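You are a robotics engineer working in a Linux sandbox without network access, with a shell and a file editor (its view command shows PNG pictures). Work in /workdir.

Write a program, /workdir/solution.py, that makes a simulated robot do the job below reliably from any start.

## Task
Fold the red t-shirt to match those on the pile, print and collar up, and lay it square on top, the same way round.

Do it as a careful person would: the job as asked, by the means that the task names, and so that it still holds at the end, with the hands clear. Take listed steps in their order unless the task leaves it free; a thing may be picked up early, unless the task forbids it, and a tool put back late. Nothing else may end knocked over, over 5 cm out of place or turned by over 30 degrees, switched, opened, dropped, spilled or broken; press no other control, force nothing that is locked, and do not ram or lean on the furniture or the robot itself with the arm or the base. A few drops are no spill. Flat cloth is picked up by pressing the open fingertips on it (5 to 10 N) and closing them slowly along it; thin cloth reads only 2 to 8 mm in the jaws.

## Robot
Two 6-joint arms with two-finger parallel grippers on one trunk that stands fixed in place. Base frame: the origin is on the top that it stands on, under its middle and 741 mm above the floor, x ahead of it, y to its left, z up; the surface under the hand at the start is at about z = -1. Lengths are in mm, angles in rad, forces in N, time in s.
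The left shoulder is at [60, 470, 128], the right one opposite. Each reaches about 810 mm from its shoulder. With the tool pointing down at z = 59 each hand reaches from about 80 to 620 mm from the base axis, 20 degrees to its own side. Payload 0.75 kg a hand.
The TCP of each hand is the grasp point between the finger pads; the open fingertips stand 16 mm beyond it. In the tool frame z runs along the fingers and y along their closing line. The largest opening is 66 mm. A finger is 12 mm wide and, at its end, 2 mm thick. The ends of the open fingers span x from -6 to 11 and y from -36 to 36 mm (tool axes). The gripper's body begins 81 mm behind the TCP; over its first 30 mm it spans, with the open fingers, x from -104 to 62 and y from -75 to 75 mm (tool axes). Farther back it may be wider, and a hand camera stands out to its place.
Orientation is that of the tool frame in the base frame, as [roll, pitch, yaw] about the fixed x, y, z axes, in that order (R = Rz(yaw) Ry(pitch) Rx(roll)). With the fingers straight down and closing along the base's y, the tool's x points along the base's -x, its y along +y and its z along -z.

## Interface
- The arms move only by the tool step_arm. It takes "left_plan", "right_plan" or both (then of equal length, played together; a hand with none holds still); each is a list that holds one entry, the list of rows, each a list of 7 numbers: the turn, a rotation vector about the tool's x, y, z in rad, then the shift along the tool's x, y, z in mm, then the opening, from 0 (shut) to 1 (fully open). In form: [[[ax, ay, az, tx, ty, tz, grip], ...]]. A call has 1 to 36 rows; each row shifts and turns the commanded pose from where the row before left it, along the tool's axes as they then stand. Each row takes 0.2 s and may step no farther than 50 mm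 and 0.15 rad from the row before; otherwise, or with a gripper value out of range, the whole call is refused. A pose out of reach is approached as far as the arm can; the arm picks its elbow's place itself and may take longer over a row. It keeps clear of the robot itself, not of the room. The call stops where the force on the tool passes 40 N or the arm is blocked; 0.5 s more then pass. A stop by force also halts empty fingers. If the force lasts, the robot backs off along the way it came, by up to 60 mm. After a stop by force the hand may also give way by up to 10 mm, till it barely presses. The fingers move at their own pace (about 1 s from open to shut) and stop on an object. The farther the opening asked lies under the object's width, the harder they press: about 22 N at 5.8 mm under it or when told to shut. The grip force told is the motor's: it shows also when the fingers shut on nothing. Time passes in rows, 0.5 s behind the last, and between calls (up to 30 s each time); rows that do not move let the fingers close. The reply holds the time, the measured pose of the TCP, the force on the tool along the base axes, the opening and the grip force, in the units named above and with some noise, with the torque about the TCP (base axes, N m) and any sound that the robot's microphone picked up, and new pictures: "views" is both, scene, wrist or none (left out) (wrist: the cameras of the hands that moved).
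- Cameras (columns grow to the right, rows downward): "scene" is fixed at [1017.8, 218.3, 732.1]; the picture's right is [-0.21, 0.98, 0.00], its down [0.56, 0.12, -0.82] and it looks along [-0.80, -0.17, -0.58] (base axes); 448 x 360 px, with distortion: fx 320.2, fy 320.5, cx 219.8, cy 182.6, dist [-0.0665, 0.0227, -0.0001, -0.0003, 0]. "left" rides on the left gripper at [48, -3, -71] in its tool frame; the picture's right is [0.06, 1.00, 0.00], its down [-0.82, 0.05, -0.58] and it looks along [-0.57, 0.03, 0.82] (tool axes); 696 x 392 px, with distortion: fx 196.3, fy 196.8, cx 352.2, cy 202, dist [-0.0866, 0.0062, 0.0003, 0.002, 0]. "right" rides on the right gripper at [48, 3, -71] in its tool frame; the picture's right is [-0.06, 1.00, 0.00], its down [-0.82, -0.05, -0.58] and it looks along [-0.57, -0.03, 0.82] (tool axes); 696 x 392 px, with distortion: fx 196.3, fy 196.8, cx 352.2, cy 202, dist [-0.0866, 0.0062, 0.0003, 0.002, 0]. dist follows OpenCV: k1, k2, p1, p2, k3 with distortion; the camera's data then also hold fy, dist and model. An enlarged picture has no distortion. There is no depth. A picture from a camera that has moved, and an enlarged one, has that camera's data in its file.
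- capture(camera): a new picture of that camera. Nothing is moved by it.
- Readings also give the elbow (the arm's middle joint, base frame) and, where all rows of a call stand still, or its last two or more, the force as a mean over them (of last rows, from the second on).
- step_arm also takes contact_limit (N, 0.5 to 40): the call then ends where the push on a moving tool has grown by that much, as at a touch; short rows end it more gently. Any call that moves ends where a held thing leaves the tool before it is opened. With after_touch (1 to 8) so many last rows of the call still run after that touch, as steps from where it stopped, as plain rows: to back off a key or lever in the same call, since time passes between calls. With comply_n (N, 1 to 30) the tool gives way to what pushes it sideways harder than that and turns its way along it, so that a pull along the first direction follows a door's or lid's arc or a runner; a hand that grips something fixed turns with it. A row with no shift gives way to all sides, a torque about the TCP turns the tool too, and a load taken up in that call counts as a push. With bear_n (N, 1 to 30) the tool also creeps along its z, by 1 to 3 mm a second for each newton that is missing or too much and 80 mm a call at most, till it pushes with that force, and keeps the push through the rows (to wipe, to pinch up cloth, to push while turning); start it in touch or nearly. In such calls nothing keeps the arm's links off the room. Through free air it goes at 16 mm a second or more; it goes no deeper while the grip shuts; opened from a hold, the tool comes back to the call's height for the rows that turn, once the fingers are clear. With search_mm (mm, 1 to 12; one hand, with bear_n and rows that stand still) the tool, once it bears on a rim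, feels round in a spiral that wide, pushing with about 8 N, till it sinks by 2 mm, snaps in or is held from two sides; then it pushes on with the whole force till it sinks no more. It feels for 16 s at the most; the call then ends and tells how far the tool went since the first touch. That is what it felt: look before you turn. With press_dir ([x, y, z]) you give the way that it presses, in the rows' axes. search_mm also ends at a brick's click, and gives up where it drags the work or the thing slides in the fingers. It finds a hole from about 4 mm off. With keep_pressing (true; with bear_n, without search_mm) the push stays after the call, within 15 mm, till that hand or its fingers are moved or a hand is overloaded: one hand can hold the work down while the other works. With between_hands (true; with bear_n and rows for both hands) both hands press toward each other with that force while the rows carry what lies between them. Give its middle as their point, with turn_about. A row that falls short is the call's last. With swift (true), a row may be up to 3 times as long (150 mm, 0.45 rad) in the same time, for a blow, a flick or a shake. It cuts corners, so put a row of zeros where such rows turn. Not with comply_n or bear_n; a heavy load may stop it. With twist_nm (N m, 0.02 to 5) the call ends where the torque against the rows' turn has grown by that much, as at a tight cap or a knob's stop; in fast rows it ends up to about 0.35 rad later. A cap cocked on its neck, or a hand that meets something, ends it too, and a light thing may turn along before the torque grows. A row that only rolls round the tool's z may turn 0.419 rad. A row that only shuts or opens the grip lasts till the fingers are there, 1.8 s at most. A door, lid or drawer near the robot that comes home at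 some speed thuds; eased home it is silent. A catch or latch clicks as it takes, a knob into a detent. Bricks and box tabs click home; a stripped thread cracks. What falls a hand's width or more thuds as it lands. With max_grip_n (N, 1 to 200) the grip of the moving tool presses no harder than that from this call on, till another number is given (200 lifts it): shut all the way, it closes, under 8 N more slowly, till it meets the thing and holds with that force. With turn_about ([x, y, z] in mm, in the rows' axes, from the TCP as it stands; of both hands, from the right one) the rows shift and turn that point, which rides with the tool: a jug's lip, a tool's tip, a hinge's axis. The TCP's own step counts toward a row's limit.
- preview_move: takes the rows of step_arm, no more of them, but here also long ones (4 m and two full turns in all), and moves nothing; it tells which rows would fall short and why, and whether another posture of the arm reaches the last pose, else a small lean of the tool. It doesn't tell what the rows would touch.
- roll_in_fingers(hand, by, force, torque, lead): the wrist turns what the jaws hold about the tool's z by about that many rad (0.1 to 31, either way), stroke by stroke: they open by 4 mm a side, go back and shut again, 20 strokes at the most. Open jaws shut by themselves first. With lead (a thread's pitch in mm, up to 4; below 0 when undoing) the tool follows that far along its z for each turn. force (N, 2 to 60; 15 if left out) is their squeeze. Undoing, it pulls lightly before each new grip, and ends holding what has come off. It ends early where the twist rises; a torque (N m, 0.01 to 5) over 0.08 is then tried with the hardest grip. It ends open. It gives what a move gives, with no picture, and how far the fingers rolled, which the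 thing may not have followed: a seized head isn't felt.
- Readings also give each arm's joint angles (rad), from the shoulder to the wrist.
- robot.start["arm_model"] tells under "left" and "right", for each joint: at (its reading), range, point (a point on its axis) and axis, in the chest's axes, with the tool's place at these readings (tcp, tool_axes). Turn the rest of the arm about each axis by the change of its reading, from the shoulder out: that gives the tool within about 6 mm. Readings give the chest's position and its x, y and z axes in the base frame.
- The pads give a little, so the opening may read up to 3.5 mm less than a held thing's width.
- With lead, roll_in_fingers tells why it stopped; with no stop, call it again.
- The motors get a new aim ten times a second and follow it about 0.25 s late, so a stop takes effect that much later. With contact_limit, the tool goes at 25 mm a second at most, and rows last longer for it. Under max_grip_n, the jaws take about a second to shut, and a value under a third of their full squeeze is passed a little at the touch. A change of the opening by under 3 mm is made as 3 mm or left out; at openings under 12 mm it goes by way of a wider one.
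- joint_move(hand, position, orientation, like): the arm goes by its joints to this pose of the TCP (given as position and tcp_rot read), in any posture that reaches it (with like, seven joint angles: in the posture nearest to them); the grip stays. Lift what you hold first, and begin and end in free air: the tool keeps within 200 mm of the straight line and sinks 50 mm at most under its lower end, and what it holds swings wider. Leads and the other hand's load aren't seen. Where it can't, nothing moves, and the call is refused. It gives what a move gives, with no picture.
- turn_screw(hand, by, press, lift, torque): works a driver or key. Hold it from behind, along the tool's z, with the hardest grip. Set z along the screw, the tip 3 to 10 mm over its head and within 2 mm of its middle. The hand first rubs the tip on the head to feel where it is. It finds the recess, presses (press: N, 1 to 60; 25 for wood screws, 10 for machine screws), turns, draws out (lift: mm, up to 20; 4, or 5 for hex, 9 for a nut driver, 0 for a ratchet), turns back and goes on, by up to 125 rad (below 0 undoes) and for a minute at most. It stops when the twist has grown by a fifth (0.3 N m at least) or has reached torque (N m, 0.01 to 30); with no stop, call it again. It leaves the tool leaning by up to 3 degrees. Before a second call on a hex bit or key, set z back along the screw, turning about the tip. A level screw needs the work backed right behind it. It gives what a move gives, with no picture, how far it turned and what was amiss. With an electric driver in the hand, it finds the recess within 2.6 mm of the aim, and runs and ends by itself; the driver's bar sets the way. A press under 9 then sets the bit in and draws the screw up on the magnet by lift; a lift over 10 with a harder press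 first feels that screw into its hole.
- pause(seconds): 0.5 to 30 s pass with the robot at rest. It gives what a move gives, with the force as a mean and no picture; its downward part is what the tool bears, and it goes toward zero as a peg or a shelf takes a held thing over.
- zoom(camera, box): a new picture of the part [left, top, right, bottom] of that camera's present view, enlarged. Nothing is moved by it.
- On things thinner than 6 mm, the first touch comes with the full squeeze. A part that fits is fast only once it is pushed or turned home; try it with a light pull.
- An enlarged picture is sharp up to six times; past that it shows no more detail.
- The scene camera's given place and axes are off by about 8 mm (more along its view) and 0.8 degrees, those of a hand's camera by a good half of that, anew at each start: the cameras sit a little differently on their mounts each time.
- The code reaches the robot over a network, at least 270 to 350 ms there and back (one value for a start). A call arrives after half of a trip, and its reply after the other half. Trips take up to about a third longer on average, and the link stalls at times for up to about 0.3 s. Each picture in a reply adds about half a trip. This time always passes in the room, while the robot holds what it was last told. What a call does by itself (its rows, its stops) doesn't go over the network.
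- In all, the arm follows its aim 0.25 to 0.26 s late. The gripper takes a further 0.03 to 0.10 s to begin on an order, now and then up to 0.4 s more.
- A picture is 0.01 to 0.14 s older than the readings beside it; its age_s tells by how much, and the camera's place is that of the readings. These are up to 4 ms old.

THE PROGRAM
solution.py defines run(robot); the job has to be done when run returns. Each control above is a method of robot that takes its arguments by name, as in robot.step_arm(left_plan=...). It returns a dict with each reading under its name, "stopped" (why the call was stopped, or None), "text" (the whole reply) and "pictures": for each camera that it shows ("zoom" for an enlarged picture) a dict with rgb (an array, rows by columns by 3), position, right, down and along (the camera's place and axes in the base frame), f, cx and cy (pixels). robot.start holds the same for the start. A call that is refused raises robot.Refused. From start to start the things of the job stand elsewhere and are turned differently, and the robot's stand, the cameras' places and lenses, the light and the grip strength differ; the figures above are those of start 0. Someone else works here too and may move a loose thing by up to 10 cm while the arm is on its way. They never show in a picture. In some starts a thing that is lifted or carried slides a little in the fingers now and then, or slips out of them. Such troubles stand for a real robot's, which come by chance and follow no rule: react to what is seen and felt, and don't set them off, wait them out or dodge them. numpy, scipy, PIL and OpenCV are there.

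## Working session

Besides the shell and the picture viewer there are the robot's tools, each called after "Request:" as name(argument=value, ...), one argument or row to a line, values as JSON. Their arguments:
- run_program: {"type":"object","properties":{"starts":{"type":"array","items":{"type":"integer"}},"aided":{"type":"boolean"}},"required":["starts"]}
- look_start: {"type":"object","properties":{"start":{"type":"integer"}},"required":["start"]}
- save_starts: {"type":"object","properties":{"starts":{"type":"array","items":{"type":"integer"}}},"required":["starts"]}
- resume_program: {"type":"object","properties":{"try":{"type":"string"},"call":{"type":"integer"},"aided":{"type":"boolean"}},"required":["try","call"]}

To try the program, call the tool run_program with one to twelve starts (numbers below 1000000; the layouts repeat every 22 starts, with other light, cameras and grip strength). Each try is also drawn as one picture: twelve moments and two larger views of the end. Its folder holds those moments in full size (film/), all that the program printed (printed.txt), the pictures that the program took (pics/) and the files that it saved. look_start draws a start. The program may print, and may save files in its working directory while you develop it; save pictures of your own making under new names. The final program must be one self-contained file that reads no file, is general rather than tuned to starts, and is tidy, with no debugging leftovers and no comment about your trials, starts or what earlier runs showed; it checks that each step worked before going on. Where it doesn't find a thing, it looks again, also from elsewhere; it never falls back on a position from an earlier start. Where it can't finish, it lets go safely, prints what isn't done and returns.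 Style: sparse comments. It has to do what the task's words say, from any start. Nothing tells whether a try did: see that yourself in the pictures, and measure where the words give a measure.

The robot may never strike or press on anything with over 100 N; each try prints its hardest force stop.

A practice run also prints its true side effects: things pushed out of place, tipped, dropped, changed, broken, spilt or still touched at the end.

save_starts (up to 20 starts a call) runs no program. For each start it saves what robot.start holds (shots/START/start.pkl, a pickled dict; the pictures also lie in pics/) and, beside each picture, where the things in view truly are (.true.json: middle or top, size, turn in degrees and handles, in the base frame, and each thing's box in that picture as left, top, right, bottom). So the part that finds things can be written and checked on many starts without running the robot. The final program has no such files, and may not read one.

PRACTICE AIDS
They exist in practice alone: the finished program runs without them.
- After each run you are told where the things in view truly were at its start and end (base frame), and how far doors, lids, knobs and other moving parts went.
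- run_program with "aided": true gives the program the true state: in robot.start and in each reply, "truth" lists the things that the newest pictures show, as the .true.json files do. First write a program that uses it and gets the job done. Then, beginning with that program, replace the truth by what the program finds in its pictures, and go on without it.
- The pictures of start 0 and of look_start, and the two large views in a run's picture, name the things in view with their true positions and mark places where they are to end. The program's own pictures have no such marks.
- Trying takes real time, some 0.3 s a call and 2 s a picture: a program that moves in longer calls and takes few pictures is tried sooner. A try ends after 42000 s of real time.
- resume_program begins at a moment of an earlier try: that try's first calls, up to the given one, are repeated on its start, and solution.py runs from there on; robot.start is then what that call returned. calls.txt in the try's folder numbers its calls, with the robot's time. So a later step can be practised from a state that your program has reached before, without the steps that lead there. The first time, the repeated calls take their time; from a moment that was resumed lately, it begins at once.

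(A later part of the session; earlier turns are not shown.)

View /workdir/pics/a.png

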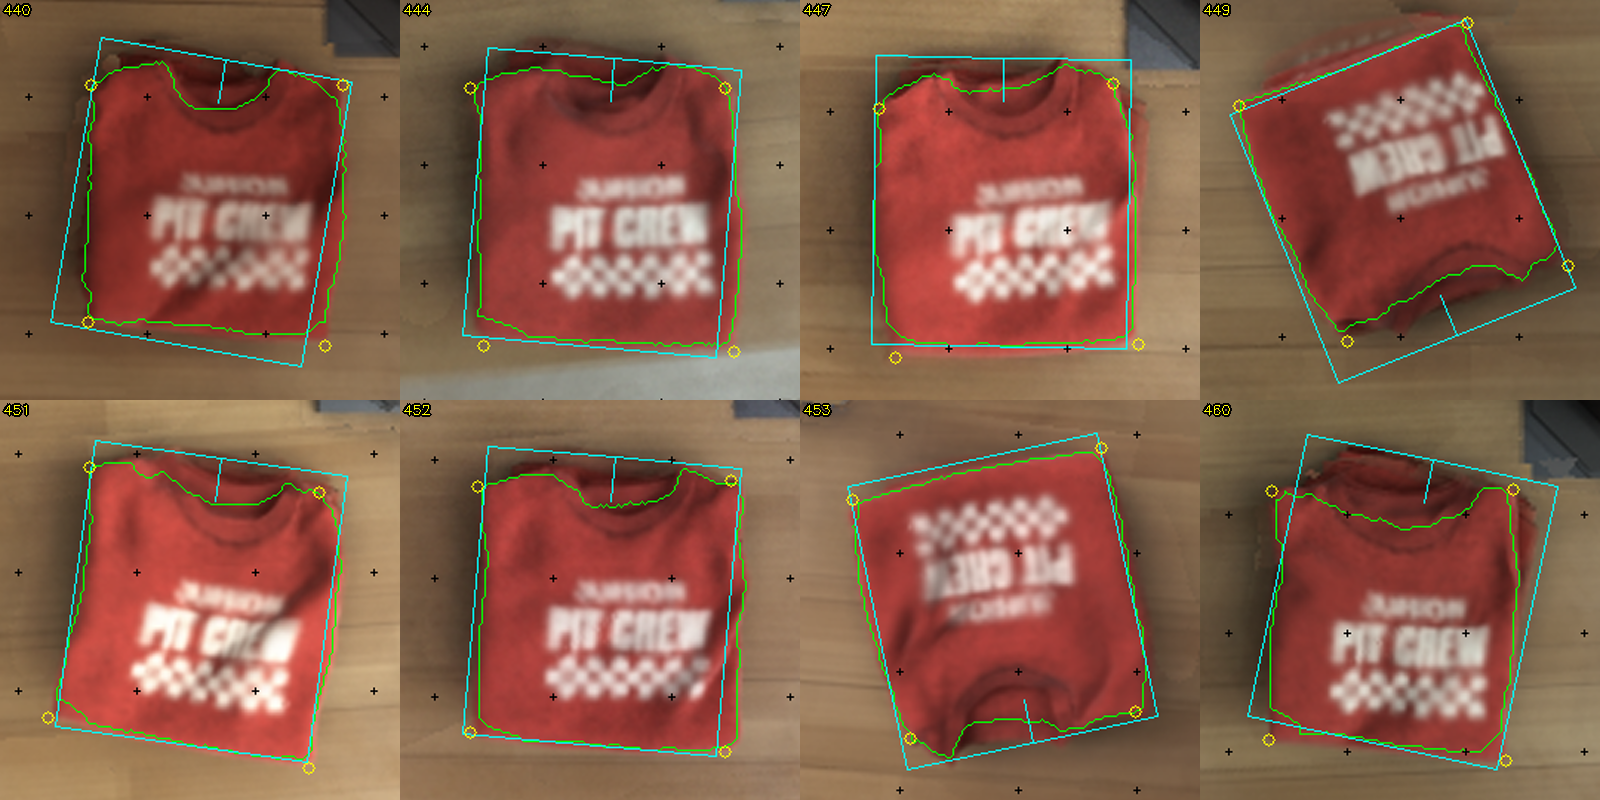

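```bash
cd /workdir && wc -l src/* && cat src/a_arm.py
```

```text
  288 src/a_arm.py
  389 src/b_see.py
  296 src/c_work.py
  464 src/d_job.py
  110 src/z_dbg.py
 1547 total
"""Spread a crumpled t-shirt, fold it like those on the pile and lay it on top of them.

Lengths are in mm and angles in rad, in the base frame. A hand's state is the array
[x, y, z, yaw, lean x, lean y, opening] of its fingertips: they point down, turned by yaw, then tipped toward lean.
"""
import itertools

import cv2
import numpy as np
from scipy import ndimage
from scipy.optimize import minimize
from scipy.spatial.transform import Rotation
from scipy.stats import theilslopes

HANDS = ("left", "right")
SIDE = {"left": 1, "right": -1}
SHOULDER = {h: np.array([60.0, 470.0 * SIDE[h], 128.0]) for h in HANDS}
UPPER_ARM, FOREARM, HAND, CRANK = 305.9, 300.0, 216.0, 0.196
STRETCHED = 598.0
JOINT_MIN = np.array([-3.0, -1.75, 0.08, -2.9, 0.2, -2.98])
JOINT_MAX = np.array([3.0, 1.2, 3.05, 2.9, 2.14, 2.98])
FINGERTIP, JAWS = 16.0, 66.0
DOWN = np.diag([-1.0, 1.0, -1.0])
HAND_BALLS = np.array([[0, 25, -26, 16], [0, -25, -26, 16], [0, 35, -71, 28], [0, -35, -71, 28],
                       [0, 50, -116, 32], [0, -50, -116, 32], [36, 0, -116, 30], [-72, 0, -121, 38],
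                       [0, 0, -166, 45], [0, 0, -216, 42]], float)
STAND_BALLS = np.array([[0, 0, 20, 58]] + [[0, 0, z, 40 if z < 130 else 25] for z in range(70, 900, 30)]
                       + [[x, y * side, 15, 35] for side in (1, -1) for along in range(0, 170, 24)
                          for x, y in ((140 - along, 387), (140, 387 + along))], float)


class Setback(Exception):
    """A step did not work, and the shirt has to be looked at again."""


def wrap(angle):
    return (angle + np.pi) % (2 * np.pi) - np.pi


def heading(angle):
    return np.array([np.cos(angle), np.sin(angle)])


def angle_of(v):
    return np.arctan2(v[1], v[0])


def unit(v):
    return v / max(np.linalg.norm(v), 1e-9)


def rot_y(a):
    return np.array([[np.cos(a), 0, np.sin(a)], [0, 1, 0], [-np.sin(a), 0, np.cos(a)]])


def rot_z(a):
    return np.array([[np.cos(a), -np.sin(a), 0], [np.sin(a), np.cos(a), 0], [0, 0, 1]])


# ---------------------------------------------------------------- arm geometry

def lean_matrix(lean):
    turn = rot_z(angle_of(lean))
    return turn @ rot_y(-np.hypot(*lean)) @ turn.T


def tool_axes(state):
    return lean_matrix(state[4:6]) @ rot_z(state[3]) @ DOWN


def bearing(hand, point):
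    return angle_of(np.asarray(point[:2]) - SHOULDER[hand][:2])


def reach(hand, points):
    return np.linalg.norm(np.asarray(points)[..., :2] - SHOULDER[hand][:2], axis=-1)


def state_of(hand, point, axes, opening):
    lean = unit(axes[:2, 2]) * np.arccos(np.clip(-axes[2, 2], -1, 1))
    ahead = bearing(hand, point)
    yaw = ahead + wrap(angle_of((lean_matrix(lean).T @ axes @ DOWN)[:, 0]) - ahead)
    return np.array([*point, yaw, *lean, opening])


def forward(hand, q):
    """A point on each joint's axis, those axes, the fingertips and the tool's axes."""
    waist = rot_z(q[0])
    fore = waist @ rot_y(q[1] + q[2])
    tool = fore @ rot_z(q[3]) @ rot_y(q[4])
    elbow = SHOULDER[hand] + UPPER_ARM * (waist @ rot_y(q[1] + CRANK))[:, 2]
    wrist = elbow + FOREARM * fore[:, 2]
    points = np.array([SHOULDER[hand], SHOULDER[hand], elbow, wrist, wrist, wrist])
    axes = np.array([waist[:, 2], waist[:, 1], waist[:, 1], fore[:, 2], tool[:, 1], tool[:, 2]])
    return points, axes, wrist + HAND * tool[:, 2], tool @ rot_z(q[5])


def inverse(hand, state, spare=0.0):
    """Joint angles for a state, or None. With spare = 1 they keep a little way from all limits."""
    tool = tool_axes(state)
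    wrist = state[:3] - HAND * tool[:, 2] - SHOULDER[hand]
    span = np.linalg.norm(wrist)
    if not 90 < span < STRETCHED - 8 * spare or np.hypot(*wrist[:2]) < 50:
        return None
    line = np.arccos(wrist[2] / span)
    upper = line - np.arccos((UPPER_ARM ** 2 + span ** 2 - FOREARM ** 2) / (2 * UPPER_ARM * span))
    fore = line + np.arccos((FOREARM ** 2 + span ** 2 - UPPER_ARM ** 2) / (2 * FOREARM * span))
    m = (rot_z(angle_of(wrist)) @ rot_y(fore)).T @ tool
    q = np.array([angle_of(wrist), upper - CRANK, fore - upper + CRANK, angle_of(m[:, 2]),
                  np.arccos(np.clip(m[2, 2], -1, 1)), np.arctan2(m[2, 1], -m[2, 0])])
    return q if np.all((q > JOINT_MIN + 0.04 * spare) & (q < JOINT_MAX - 0.04 * spare)) else None


def reaching(hand, point, yaw, opening, lean=(0, 0)):
    """The state at a point that leans as wished, and to or from the shoulder only as far as the arm needs."""
    ahead = bearing(hand, point)
    for away, roll in itertools.product(sorted(np.arange(-15, 45) * 0.04, key=abs), (2.8, 2.6, 2.4)):
        state = np.array([*point, ahead + np.clip(yaw - ahead, -roll, roll), *(lean + away * heading(ahead)), opening])
        if inverse(hand, state, 1) is not None:
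            return state
    raise Setback(f"the {hand} hand cannot reach {np.round(point)}")


def shifted(state, by=(0, 0, 0), opening=None):
    return np.array([*(state[:3] + by), *state[3:6], state[6] if opening is None else opening])


def drawn_in(hand, state, farthest=775.0):
    away = state[:3] - SHOULDER[hand]
    return shifted(state, -unit(away) * max(np.linalg.norm(away) - farthest, 0))


def gap(a, b):
    return (np.linalg.norm(a[:, None, :3] - b[:, :3], axis=2) - a[:, None, 3] - b[:, 3]).min()


def arm_balls(hand, state, obstacles):
    """Balls that cover the hand and forearm, or None if they are out of reach or touch something."""
    q = inverse(hand, state)
    if q is None:
        return None
    joints = forward(hand, q)[0]
    tool = np.c_[state[:3] + HAND_BALLS[:, :3] @ tool_axes(state).T, HAND_BALLS[:, 3]]
    balls = np.r_[tool, np.c_[np.linspace(joints[2], joints[3], 8)[:-1], np.full(7, 38)]]
    own = np.r_[np.c_[np.linspace(joints[1], joints[2], 6), [55, 35, 30, 30, 30, 35]],
                [[*SHOULDER[hand][:2] - [10, 0], 25, 125]]]
    clear = min(gap(balls, obstacles), gap(tool, own), (tool[4:, 2] - tool[4:, 3]).min())
    return balls if clear > 5 else None


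def joint_readings(hand, reply):
    mirror = -SIDE[hand]
    return np.delete(reply[hand + "_joint angles"], 2) * [mirror, 1, 1, mirror, 1, mirror]


def read_pose(hand, reply):
    axes = Rotation.from_euler("xyz", reply[hand + "_tcp_rot"]).as_matrix()
    return reply[hand + "_position"] + FINGERTIP * axes[:, 2], axes


def joint_effect(hand, q, point):
    """Shift of a point on the tool, and turn of the tool, for a small turn of each joint (6 x 6)."""
    points, axes = forward(hand, q)[:2]
    return np.c_[np.cross(axes, point - points), axes].T


class Arms:
    """Moves the hands through true states, allowing for the joints' zero offsets."""

    def __init__(self, robot):
        self.robot = robot
        self.reply = robot.start
        self.offsets = {h: np.zeros(6) for h in HANDS}
        self.obstacles = STAND_BALLS
        self.aim, self.state = {}, {}
        for h in HANDS:
            self.restart(h, min(self.width(h) / JAWS, 1.0))

    def width(self, hand):
        return self.reply[hand + "_gripper_width"]

    def true_state(self, hand, pose, opening):
        error = joint_effect(hand, joint_readings(hand, self.reply), pose[0]) @ self.offsets[hand]
        return state_of(hand, pose[0] + error[:3], Rotation.from_rotvec(error[3:]).as_matrix() @ pose[1], opening)

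    def measured(self, hand):
        return self.true_state(hand, read_pose(hand, self.reply), self.state[hand][6])

    def lag(self, hand):
        return (self.state[hand] - self.measured(hand))[:3]

    def restart(self, hand, opening):
        self.aim[hand] = read_pose(hand, self.reply)
        self.state[hand] = self.true_state(hand, self.aim[hand], opening)

    def resync(self):
        """Where a free, lightly loaded hand rests far from its aim, a stop has left the robot with another aim."""
        for h in HANDS:
            (point, axes), (aim_point, aim_axes) = read_pose(h, self.reply), self.aim[h]
            if np.linalg.norm(point - aim_point) > 8 or Rotation.from_matrix(axes.T @ aim_axes).magnitude() > 0.04:
                dbg("RESYNC", h, point - aim_point)  #D
                self.restart(h, self.state[h][6])

    def set_offsets(self, offsets):
        self.offsets = offsets
        self.state = {h: self.true_state(h, self.aim[h], self.state[h][6]) for h in HANDS}

    def divide(self, stops, start, step, turn):
        rows = [dict(start or self.state)]
        for stop in stops:
            first = rows[-1]
            change = {h: stop.get(h, first[h]) - first[h] for h in HANDS}
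            need = [max(np.linalg.norm(d[:3]) / stop.get("step", step), self.swing(first[h], d) / turn)
                    for h, d in change.items()]
            count = max(int(np.ceil(max(need))), stop.get("rows", 1))
            rows += [{h: first[h] + change[h] * (i + 1) / count for h in HANDS} for i in range(count)]
        return rows[1:]

    def path(self, stops, start=None):
        """States of both hands, row by row. A stop may give its own "step" or its least number of "rows"."""
        rows = [{h: s if inverse(h, s) is not None else reaching(h, s[:3], s[3], s[6], s[4:6]) for h, s in row.items()}
                for row in self.divide(stops, start, 46.0, 0.135)]
        return self.divide(rows, start, 46.5, 0.14)

    @staticmethod
    def swing(state, change):
        axes = np.array([tool_axes(state + change * k) for k in np.linspace(0, 1, 7)])
        return 6 * Rotation.from_matrix(axes[:-1].transpose(0, 2, 1) @ axes[1:]).magnitude().max()

    def fits(self, states, apart=12):
        balls = [arm_balls(h, states[h], self.obstacles) for h in HANDS if h in states]
        return all(b is not None for b in balls) and (len(balls) < 2 or gap(*balls) > apart)

    def is_free(self, stops, start=None):
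        try:
            return all(self.fits(stop) for stop in stops) and all(self.fits(row) for row in self.path(stops, start))
        except Setback:
            return False

    def command(self, hand, state):
        q = inverse(hand, state)
        error = joint_effect(hand, joint_readings(hand, self.reply) if q is None else q, state[:3]) @ self.offsets[hand]
        return state[:3] - error[:3], Rotation.from_rotvec(-error[3:]).as_matrix() @ tool_axes(state)

    def encode(self, rows, hands):
        """The robot's plans for states that follow one another, and the poses in which they end."""
        plans, aim = {h + "_plan": [[]] for h in hands}, dict(self.aim)
        for row, h in itertools.product(rows, hands):
            (p0, r0), (p1, r1) = aim[h], self.command(h, row[h])
            shift = r0.T @ (p1 - p0 - FINGERTIP * (r1 - r0)[:, 2])
            numbers = [*Rotation.from_matrix(r0.T @ r1).as_rotvec(), *shift, np.clip(row[h][6], 0, 1)]
            plans[h + "_plan"][0].append([float(n) for n in numbers])
            aim[h] = p1, r1
        return plans, aim

    def run(self, stops, **options):
        """Plays the stops, and returns why the robot ended them early, or None."""
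        hands = [h for h in HANDS if any(h in stop for stop in stops)]
        rows = self.path(stops)
        while rows:
            now, rows = rows[:36], rows[36:]
            plans, aim = self.encode(now, hands)
            try:
                self.reply = self.robot.step_arm(**plans, **options | ({"views": "none"} if rows else {}))
            except self.robot.Refused as refusal:
                return f"refused: {refusal}"
            self.aim, self.state = aim, dict(now[-1])
            dbg_move(self, hands, len(now))  #D
            why = self.reply["stopped"] or ("out of reach" if "out of reach" in self.reply["text"] else None)
            if why:
                for h in hands:
                    self.restart(h, min(self.width(h) / JAWS, 1.0) if self.width(h) > 18 else 0.0)
                return why
        return None

    def move(self, *stops, **options):
        why = self.run(stops, **options)
        if why:
            raise Setback(f"a move ended early: {why}")

    def travel(self, goal, **options):
        """Takes empty hands to their goals by the first of a few simple routes that is free."""
        single = [{h: s} for h, s in goal.items()]
        back = {h: reaching(h, [300, 330 * SIDE[h], 260], s[3], s[6]) for h, s in goal.items()}
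        routes = [[goal], single, single[::-1]] + [[{**goal, h: s}, goal] for h, s in back.items()] + [[back, goal]]
        self.move(*next((r for r in routes if self.is_free(r)), routes[-1]), **options)
```

```bash
cd /workdir && cat src/b_see.py
```

```text
# ---------------------------------------------------------------- pictures

CELL = 2.5
CORNER = np.array([-150.0, -780.0])
GRID = CORNER + CELL * np.stack(np.indices((360, 625)), axis=-1)
FINGER = np.array([[x * (10.5 + 0.25 * back), y * (4 + 0.5 * back), -back] for x in (1, -1) for y in (0, 1) for back in (-1, 55)])


def disc(radius):
    size = 2 * int(round(radius / CELL)) + 1
    return cv2.getStructuringElement(cv2.MORPH_ELLIPSE, (size, size))


def morph(mask, operation, radius):
    return cv2.morphologyEx(mask.astype(np.uint8), operation, disc(radius)) > 0


def area(mask):
    return mask.sum() * CELL ** 2


def sample(image, points):
    """Values of a map of the table at points."""
    cells = np.moveaxis((np.atleast_2d(points) - CORNER) / CELL, -1, 0)
    return ndimage.map_coordinates(np.asarray(image, np.float32), cells, order=1, mode="nearest")


def depth_in(mask):
    """Distance to the mask's border: above zero inside, below zero outside."""
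    inner, outer = (cv2.distanceTransform(m.astype(np.uint8), cv2.DIST_L2, 5) for m in (mask, ~mask))
    return CELL * np.where(mask, inner - 0.5, 0.5 - outer).clip(-999, 999)


def blobs(mask, least_area):
    labels, count = ndimage.label(mask)
    areas = np.bincount(labels.ravel(), minlength=count + 1)[1:] * CELL ** 2
    return [labels == i + 1 for i in np.argsort(-areas) if areas[i] > least_area]


def outline(mask):
    contours = cv2.findContours(mask.astype(np.uint8), cv2.RETR_EXTERNAL, cv2.CHAIN_APPROX_NONE)[0]
    return CORNER + CELL * max(contours, key=len)[:, 0, ::-1]


class View:
    """One picture, sorted into kinds of pixels, with the camera's place."""

    def __init__(self, camera, reply):
        self.data = data = reply["pictures"][camera]
        self.camera = camera
        self.given = np.array(data["position"], float), np.stack([data[k] for k in ("right", "down", "along")], axis=1)
        self.position, self.axes = self.given

        # How the camera's pose depends on the 30 errors: joints and camera mount of each hand, scene camera.
        self.effect = np.zeros((6, 30))
        if camera in HANDS:
            first = 12 * HANDS.index(camera)
            self.effect[:, first:first + 6] = joint_effect(camera, joint_readings(camera, reply), self.position)
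            self.effect[:, first + 6:first + 12] = np.kron(np.eye(2), read_pose(camera, reply)[1])
        else:
            self.effect[:, 24:] = np.eye(6)

        rgb = np.asarray(data["rgb"], np.float32)
        red, green, blue = cv2.split(np.log(cv2.GaussianBlur(rgb, (0, 0), 0.8) + 8))
        redness = red - green - 0.6 * (green - blue)
        self.grey = np.log(rgb.mean(axis=2) + 5)
        self.yellow = green - blue
        self.cloth = self.ink = dyed = morph((redness > 0.33) & (red > np.log(42)), cv2.MORPH_OPEN, CELL)
        if dyed.any():
            pale = ~dyed & (green > np.median(green[dyed]) + 0.35) & (green - blue < np.median((green - blue)[dyed]) + 0.04)
            between, patches = morph(dyed, cv2.MORPH_CLOSE, 14 * CELL), ndimage.label(pale)[0]
            enclosed = np.bincount(patches.ravel(), between.ravel()) > 0.3 * np.bincount(patches.ravel())
            self.ink = pale & (between | enclosed[patches])
            self.cloth = ndimage.binary_fill_holes(morph(dyed | self.ink, cv2.MORPH_CLOSE, CELL))
        warm = cv2.GaussianBlur(red - blue, (0, 0), 1.3) > 0.25
        self.wood = morph(warm & (abs(redness - 0.03) < 0.15) & (red > np.log(55)), cv2.MORPH_CLOSE, CELL) & ~self.cloth
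        dark = morph((red < np.log(85)) & (red - blue < 0.22), cv2.MORPH_OPEN, CELL)
        dark |= morph((red < np.log(62)) & ~dyed, cv2.MORPH_OPEN, 3 * CELL)
        hidden = ndimage.binary_fill_holes(morph(dark, cv2.MORPH_DILATE, 3 * CELL)).astype(np.uint8)
        for side in (1, -1) if camera in HANDS else ():
            point, axes = read_pose(camera, reply)
            finger = point + (FINGER + [0, reply[camera + "_gripper_width"] / 2, 0]) * [1, side, 1] @ axes.T
            cv2.fillConvexPoly(hidden, cv2.convexHull(np.transpose(self.pixels(finger)).astype(np.int32)), 1)
        self.clear = hidden == 0

    def correct(self, errors):
        change = self.effect @ errors
        self.position = self.given[0] + change[:3]
        self.axes = Rotation.from_rotvec(change[3:]).as_matrix() @ self.given[1]
        return self

    def pixels(self, points):
        local = (points - self.position) @ self.axes
        x, y = (local[..., i] / np.maximum(local[..., 2], 1e-3) for i in (0, 1))
        k1, k2, p1, p2, k3 = self.data["dist"]
        r2 = np.minimum(x * x + y * y, 9)
        scale = 1 + r2 * (k1 + r2 * (k2 + r2 * k3))
        u = self.data["cx"] + self.data["f"] * (x * scale + 2 * p1 * x * y + p2 * (r2 + 2 * x * x))
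        v = self.data["cy"] + self.data["fy"] * (y * scale + 2 * p2 * x * y + p1 * (r2 + 2 * y * y))
        return [np.where(r2 < 9, w, -99).astype(np.float32) for w in (u, v)]

    def from_above(self, height, *layers):
        """Layers of the picture as maps of a level plane, and last how steeply each cell is seen."""
        points = np.dstack([GRID, np.full(GRID.shape[:2], height)])
        u, v = self.pixels(points)
        steep = (self.position[2] - height) / np.linalg.norm(points - self.position, axis=2)
        return [cv2.remap(layer.astype(np.float32), u, v, cv2.INTER_LINEAR) for layer in layers] + [steep]


# ---------------------------------------------------------------- calibration on the table's grain

def grain(view, height):
    grey, wood, steep = view.from_above(height, view.grey, morph(view.wood, cv2.MORPH_ERODE, 2 * CELL))
    seen = morph((wood > 0.99) & (steep > 0.5), cv2.MORPH_ERODE, 8).astype(np.float32)
    fine, coarse = (cv2.GaussianBlur(grey * seen, (0, 0), s) / (cv2.GaussianBlur(seen, (0, 0), s) + 1e-6)
                    for s in (0.8, 5))
    return np.clip(fine - coarse, -0.12, 0.12) * seen, seen


def match_grain(one, other, search, half=16):
    """Yields a place in one map, the same place in the other, and a weight matrix for their difference."""
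    shared = cv2.blur(one[1] * other[1], (2 * half, 2 * half))[half:-half:20, half:-half:20]
    padded = np.pad(other[0], search)
    for i, j in 20 * np.argwhere(shared > 0.8):
        size = 2 * (half + search)
        score = cv2.matchTemplate(padded[i:i + size, j:j + size], one[0][i:i + 2 * half, j:j + 2 * half],
                                  cv2.TM_CCORR_NORMED)
        a, b = np.unravel_index(score.argmax(), score.shape)
        if not 0.5 < score[a, b] < 0.999 or min(a, b) < 1 or max(a, b) >= 2 * search:
            continue
        s = score[a - 1:a + 2, b - 1:b + 2].astype(float)
        mixed = (s[0, 2] + s[2, 0] - s[0, 0] - s[2, 2]) / 4
        curve = np.array([[2 * s[1, 1] - s[0, 1] - s[2, 1], mixed], [mixed, 2 * s[1, 1] - s[1, 0] - s[1, 2]]])
        if np.linalg.eigvalsh(curve)[0] > 2e-3:
            fine = np.linalg.solve(curve, [(s[2, 1] - s[0, 1]) / 2, (s[1, 2] - s[1, 0]) / 2]).clip(-1, 1)
            place = GRID[i + half, j + half]
            yield place, place + CELL * (fine + [a, b] - search), np.linalg.cholesky(curve / (1.05 - s[1, 1])).T


def ground_points(views, index, rays, height):
    """Where rays meet the table, and how that changes with the 30 errors and the table's height."""
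    origin = np.array([v.position for v in views])[index]
    way = np.einsum("nij,nj->ni", np.array([v.axes for v in views])[index], rays)
    way *= ((height - origin[:, 2]) / way[:, 2])[:, None]
    shift = np.dstack([np.tile(np.eye(2), (len(way), 1, 1)), -way[:, :2] / way[:, 2:]])
    turn = shift @ np.stack([np.cross(e, way) for e in np.eye(3)], axis=-1)
    slope = np.dstack([shift, turn]) @ np.array([v.effect for v in views])[index]
    return (origin + way)[:, :2], np.dstack([slope, -shift[:, :, 2]])


def calibrate(views):
    """The errors of joints and cameras, and the table's height, with which all views of the grain agree."""
    spread = np.array(([0.02] * 3 + [0.035] * 3 + [3.5] * 3 + [0.006] * 3) * 2 + [8] * 3 + [0.012] * 3 + [4.0])
    expected = np.r_[np.zeros(30), -4.0]
    x = expected.copy()
    for search, tolerances in ((22, (30, 20, 10, 10, 5, 5, 3, 3, 2)), (9, (4, 3, 2, 1, 1)), (4, (1, 1, 0.7, 0.7))):
        maps = [grain(v, x[30]) for v in views]
        found = [(a, b, (np.r_[p, x[30]] - views[a].position) @ views[a].axes,
                  (np.r_[q, x[30]] - views[b].position) @ views[b].axes, weight)
                 for a, b in itertools.combinations(range(len(views)), 2)
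                 for p, q, weight in match_grain(maps[a], maps[b], search)]
        if len(found) < 100:
            break
        a, b, rays_a, rays_b, weights = (np.array(column) for column in zip(*found))
        for tolerance in tolerances:
            (p, dp), (q, dq) = ground_points(views, a, rays_a, x[30]), ground_points(views, b, rays_b, x[30])
            miss = np.einsum("nij,nj->ni", weights, p - q)
            trust = 0.15 / np.sqrt(1 + (miss ** 2).sum(axis=1) / tolerance ** 2)
            slope = (weights @ (dp - dq) * trust[:, None, None]).reshape(-1, 31)
            x -= np.linalg.solve(slope.T @ slope + np.diag(spread ** -2),
                                 slope.T @ (miss * trust[:, None]).ravel() + (x - expected) / spread ** 2)
            for v in views:
                v.correct(x[:30])
        dbg("calibration", len(found), np.percentile(np.linalg.norm(p - q, axis=1), [25, 50, 75]).round(1), x[30].round(1))  #D
    return x[:30], x[30]


# ---------------------------------------------------------------- what lies on the table

def cloth_map(views, height):
    """Cells of a level plane that no view shows to be free of cloth, and how much print each shows."""
    red, bare, white, seen = (np.zeros(GRID.shape[:2], np.float32) for _ in range(4))
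    for v in views:
        inside, ink, clear, steep = v.from_above(height, v.cloth, v.ink, v.clear)
        weight = (clear > 0.99) * np.clip((steep - 0.35) / 0.3, 0, 1)
        red += weight * (inside > 0.5)
        bare += weight * (inside <= 0.5)
        white += weight * ink
        seen += weight
    cloth = morph((red > 0.2) & (bare < 0.7) & (bare < 0.5 * red), cv2.MORPH_OPEN, CELL)
    cloth = ndimage.binary_fill_holes(morph(cloth, cv2.MORPH_CLOSE, 2 * CELL))
    return cloth, white / (seen + 1e-6)


def is_missing(view, mask, height):
    """Whether a hand's camera shows bare table well inside the rim of a mask."""
    wood, steep = view.from_above(height, view.wood & view.clear)
    bare, depth = blobs((wood > 0.9) & (steep > 0.5), 8000), depth_in(mask)
    return view.camera in HANDS and any(area(patch & (depth > 16)) > 600 for patch in bare)


class Box:
    """A rectangle on the table. Its "up" points to the collar; own coordinates are (across, up)."""

    def __init__(self, centre, angle, width=0.0, length=0.0):
        self.centre, self.angle, self.width, self.length = np.array(centre, float), angle, width, length
        self.up, self.across = heading(angle), heading(angle - np.pi / 2)

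    def place(self, own):
        return self.centre + np.asarray(own) @ [self.across, self.up]

    def own(self, points):
        return (points - self.centre) @ np.transpose([self.across, self.up])

    def carried_to(self, pose):
        box = Box(pose.centre, pose.angle, self.width, self.length)
        box.height, box.mask, box.print = self.height, box.distance(GRID) < 0, box.place(self.own(self.print))
        return box

    def distance(self, points):
        beyond = abs(self.own(points)) - [self.width / 2, self.length / 2]
        return np.linalg.norm(np.maximum(beyond, 0), axis=-1) + np.minimum(beyond.max(axis=-1), 0)


def find_table(views, height):
    """The rectangle that holds the most of the table's colour and the least of any other."""
    votes, weights = np.zeros((2, *GRID.shape[:2]), np.float32)
    middle = Box([280, 0], 0, 700, 300).distance(GRID) < 0
    for hand in HANDS:
        maps = [v.from_above(height, v.yellow, v.clear & ~v.cloth) for v in views if v.camera == hand]
        maps = [(yellow, (clear > 0.99) * (steep > 0.45) * steep ** 2) for yellow, clear, steep in maps]
        usual = np.median(np.concatenate([yellow[middle & (weight > 0)] for yellow, weight in maps]))
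        for yellow, weight in maps:
            votes += weight * np.clip(0.17 - abs(yellow - usual), -0.05, 0.05)
            weights += weight
    votes = (votes / (weights + 0.1) - 0.002).ravel()
    fits = []
    for angle in np.radians(np.arange(-30, 31)):
        frame = Box([0, 0], angle)
        across, ahead = (frame.own(GRID).reshape(-1, 2) // 5).astype(int).T
        front, right, left = (np.cumsum(np.bincount(index[part], votes[part])) for index, part in (
            (ahead, (ahead > 35) & (abs(across) < 100)), (across, (ahead > 35) & (ahead < 90) & (across > 0)),
            (-across, (ahead > 35) & (ahead < 90) & (across < 0))))
        low, high = 5 * np.array([-left.argmax(), -10]), 5 * np.array([right.argmax() + 1, front.argmax() + 1])
        fits.append(Box(frame.place((low + high) / 2), angle, *(high - low)))
    return max(fits, key=lambda box: votes[((box.distance(GRID) < 0) & (GRID[..., 0] > 175)).ravel()].sum())


def is_walled(views, table, height):
    """Whether the dark skirting of a wall, rather than the floor, shows past the table's far edge."""
    inner, outer = (table.place(np.linspace([-400, table.length / 2 + d], [400, table.length / 2 + d], 41)) for d in (-25, 18))
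    darker = []
    for v in views:
        grey, wood, _ = v.from_above(height, v.grey, v.wood)
        darker += list((sample(grey, outer) < sample(grey, inner) - 0.2)[(sample(wood, inner) > 0.9) & (sample(grey, outer) > 1)])
    return sum(darker) >= len(darker) / 2


def fit_box(mask, rough_angle):
    """The rectangle whose sides run along most of a mask's outline."""
    edge = outline(mask)
    best = None
    for angle in rough_angle + np.radians(np.arange(-40, 41)):
        frame = Box(edge.mean(axis=0), angle)
        own = frame.own(edge)
        bounds = np.percentile(own, [10, 90], axis=0).ravel()
        values = own[:, [0, 1, 0, 1]]
        for _ in range(2):
            nearest = abs(values - bounds).argmin(axis=1)
            bounds = np.array([np.median(values[nearest == k, k]) if (nearest == k).any() else bounds[k] for k in range(4)])
        cost = np.log1p((abs(values - bounds).min(axis=1) / 6) ** 2).mean()
        if best is None or cost < best[0]:
            best = cost, Box(frame.place((bounds[:2] + bounds[2:]) / 2), angle, *(bounds[2:] - bounds[:2] + CELL))
    return best[1]


def print_height(views, region, table):
    """The height at which the views agree best on the print inside a region."""
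    def agreement(height):
        points = np.c_[GRID[region], np.full(region.sum(), height)][None, :30000]
        ink, seen = np.array([cv2.remap(np.dstack([v.ink, v.clear]).astype(np.float32), *v.pixels(points), cv2.INTER_LINEAR)[0]
                              for v in views if v.ink.any()]).transpose(2, 0, 1)
        return np.triu(ink @ ink.T, 1).sum() / (np.triu(ink @ seen.T + seen @ ink.T, 1).sum() + 1)
    return max(table + np.arange(4, 100, 2), key=agreement) if any(v.ink.any() for v in views) else table


def print_frame(ink, region, rough_angle):
    """The middle of the print, turned so that the rows of its letters run across."""
    points, weights = GRID[region & (ink > 0.2)], ink[region & (ink > 0.2)]

    def sharpness(angle):
        up = points @ heading(angle)
        rows = np.bincount((up - up.min() + 12).astype(int), weights, 400)
        return (ndimage.gaussian_filter1d(rows, 3, order=1) ** 2).sum()

    frame = Box(np.average(points, axis=0, weights=weights), max(rough_angle + np.radians(np.arange(-25, 26)), key=sharpness))
    low, high = np.percentile(frame.own(points)[:, 0], [3, 97])
    return Box(frame.place([(low + high) / 2, 0]), frame.angle)


def folded_top(views, blob, table, height=None, angle=None):
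    """The top face of what lies folded in a blob, with its height and print, or None if it shows no print."""
    near = morph(blob, cv2.MORPH_DILATE, 15)
    height = height or print_height(views, depth_in(blob) > 0.3 * depth_in(blob).max(), table)
    ink = (cloth_map(views, height)[1] > 0.4) & near
    faces = blobs(cloth_map(views, height - 6)[0] & near, 15000)
    if area(ink) < 3000 or not faces:
        return None
    middle = GRID[ink].mean(axis=0)
    box = fit_box(faces[0], angle_of(GRID[faces[0]].mean(axis=0) - middle) if angle is None else angle)
    box.height, box.mask, box.print = height, faces[0], middle
    return box


def tips(mask):
    """Corners that stick out of a mask, as (point, outward direction, share of a disc there that is cloth)."""
    edge = outline(mask)
    kernel = disc(45).astype(np.float32)
    share = sample(cv2.filter2D(mask.astype(np.float32), -1, kernel / kernel.sum()), edge)
    inside = GRID[mask]
    found = []
    for i in np.argsort(share):
        if share[i] < 0.42 and all(np.linalg.norm(edge[i] - t[0]) > 70 for t in found):
            near = inside[np.linalg.norm(inside - edge[i], axis=1) < 45]
            found.append((edge[i], unit(edge[i] - near.mean(axis=0)), share[i]))
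    return found


class Flank:
    """One side of a spread shirt. Own coordinates run from its hem corner: (outward, toward the collar)."""

    def __init__(self, corner, angle, handed):
        self.corner, self.angle, self.handed = np.array(corner, float), angle, handed
        self.up, self.out = heading(angle), heading(angle + handed * np.pi / 2)

    def way(self, own):
        return np.asarray(own) @ [self.out, self.up]

    def place(self, own):
        return self.corner + self.way(own)

    def own(self, points):
        return (points - self.corner) @ np.transpose([self.out, self.up])


def fit_flank(mask, rough):
    """Fits the hem and the side seam near a hem corner, and measures the shirt from there."""
    depth = depth_in(mask)
    edges = np.r_[np.linspace([0, 15], [0, 110], 16), np.linspace([-20, 0], [-190, 0], 16)]

    def moved(x):
        return Flank(rough.corner + x[:2], rough.angle + x[2] / 150, rough.handed)

    best = minimize(lambda x: np.log1p((sample(depth, moved(x).place(edges)) / 5) ** 2).mean(), np.zeros(3),
                    method="Nelder-Mead", options={"initial_simplex": 12 * np.eye(4, 3), "xatol": 0.3, "fatol": 0.01})
    flank = moved(best.x)
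    out, up = flank.own(GRID[mask]).T
    flank.width = -np.median([out[abs(up - rung) < 5].min(initial=0) for rung in range(25, 100, 15)])
    flank.length = up[abs(out + 140) < 60].max(initial=0)
    misfit = np.percentile(abs(sample(depth, flank.place(edges))).reshape(2, -1), 80, axis=1).max()
    hem = abs(sample(depth, flank.place(np.linspace([-20, 0], [25 - flank.width, 0], 20)))).max()
    sleeve = area((out > 22) & (up > 120)) > 700
    flank.straight = misfit < 9 and hem < 20
    flank.whole = flank.straight and sleeve and flank.length > BODY_LENGTH - 85
    flank.doubt = misfit + abs(flank.width - BODY_WIDTH) / 5 + 8 * (not sleeve) + 20 * (np.percentile(up, 1) < -15)
    return flank


def flanks(mask):
    """Sides of a mask that may be a straight hem and seam, the likeliest first."""
    found = [fit_flank(mask, Flank(point, angle_of(outward) - handed * 0.75 * np.pi, handed))
             for (point, outward, _), handed in itertools.product(tips(mask), (1, -1))]
    return sorted((f for f in found if f.straight and 185 < f.width < 375 and f.length > max(220, 490 - f.width)),
                  key=lambda f: f.doubt)


def flank_of(mask, box, handed):
    """One side of a shirt that fills a box. Where its hem corner is untidy, the box's side stands in for it."""
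    out, up = Flank(box.centre, box.angle, handed).own(GRID[mask]).T
    hem = np.percentile(up, 1)
    rough = Flank(box.place([-handed * np.percentile(out[up < hem + 130], 99), hem]), box.angle, handed)
    rough.whole = False
    flank = fit_flank(mask, rough)
    return flank if flank.straight and abs(flank.angle - box.angle) < 0.25 else rough


def edge_near(mask, point):
    edge = ndimage.gaussian_filter1d(outline(mask), 4, axis=0, mode="wrap")
    return edge[np.linalg.norm(edge - point, axis=1).argmin()]
```

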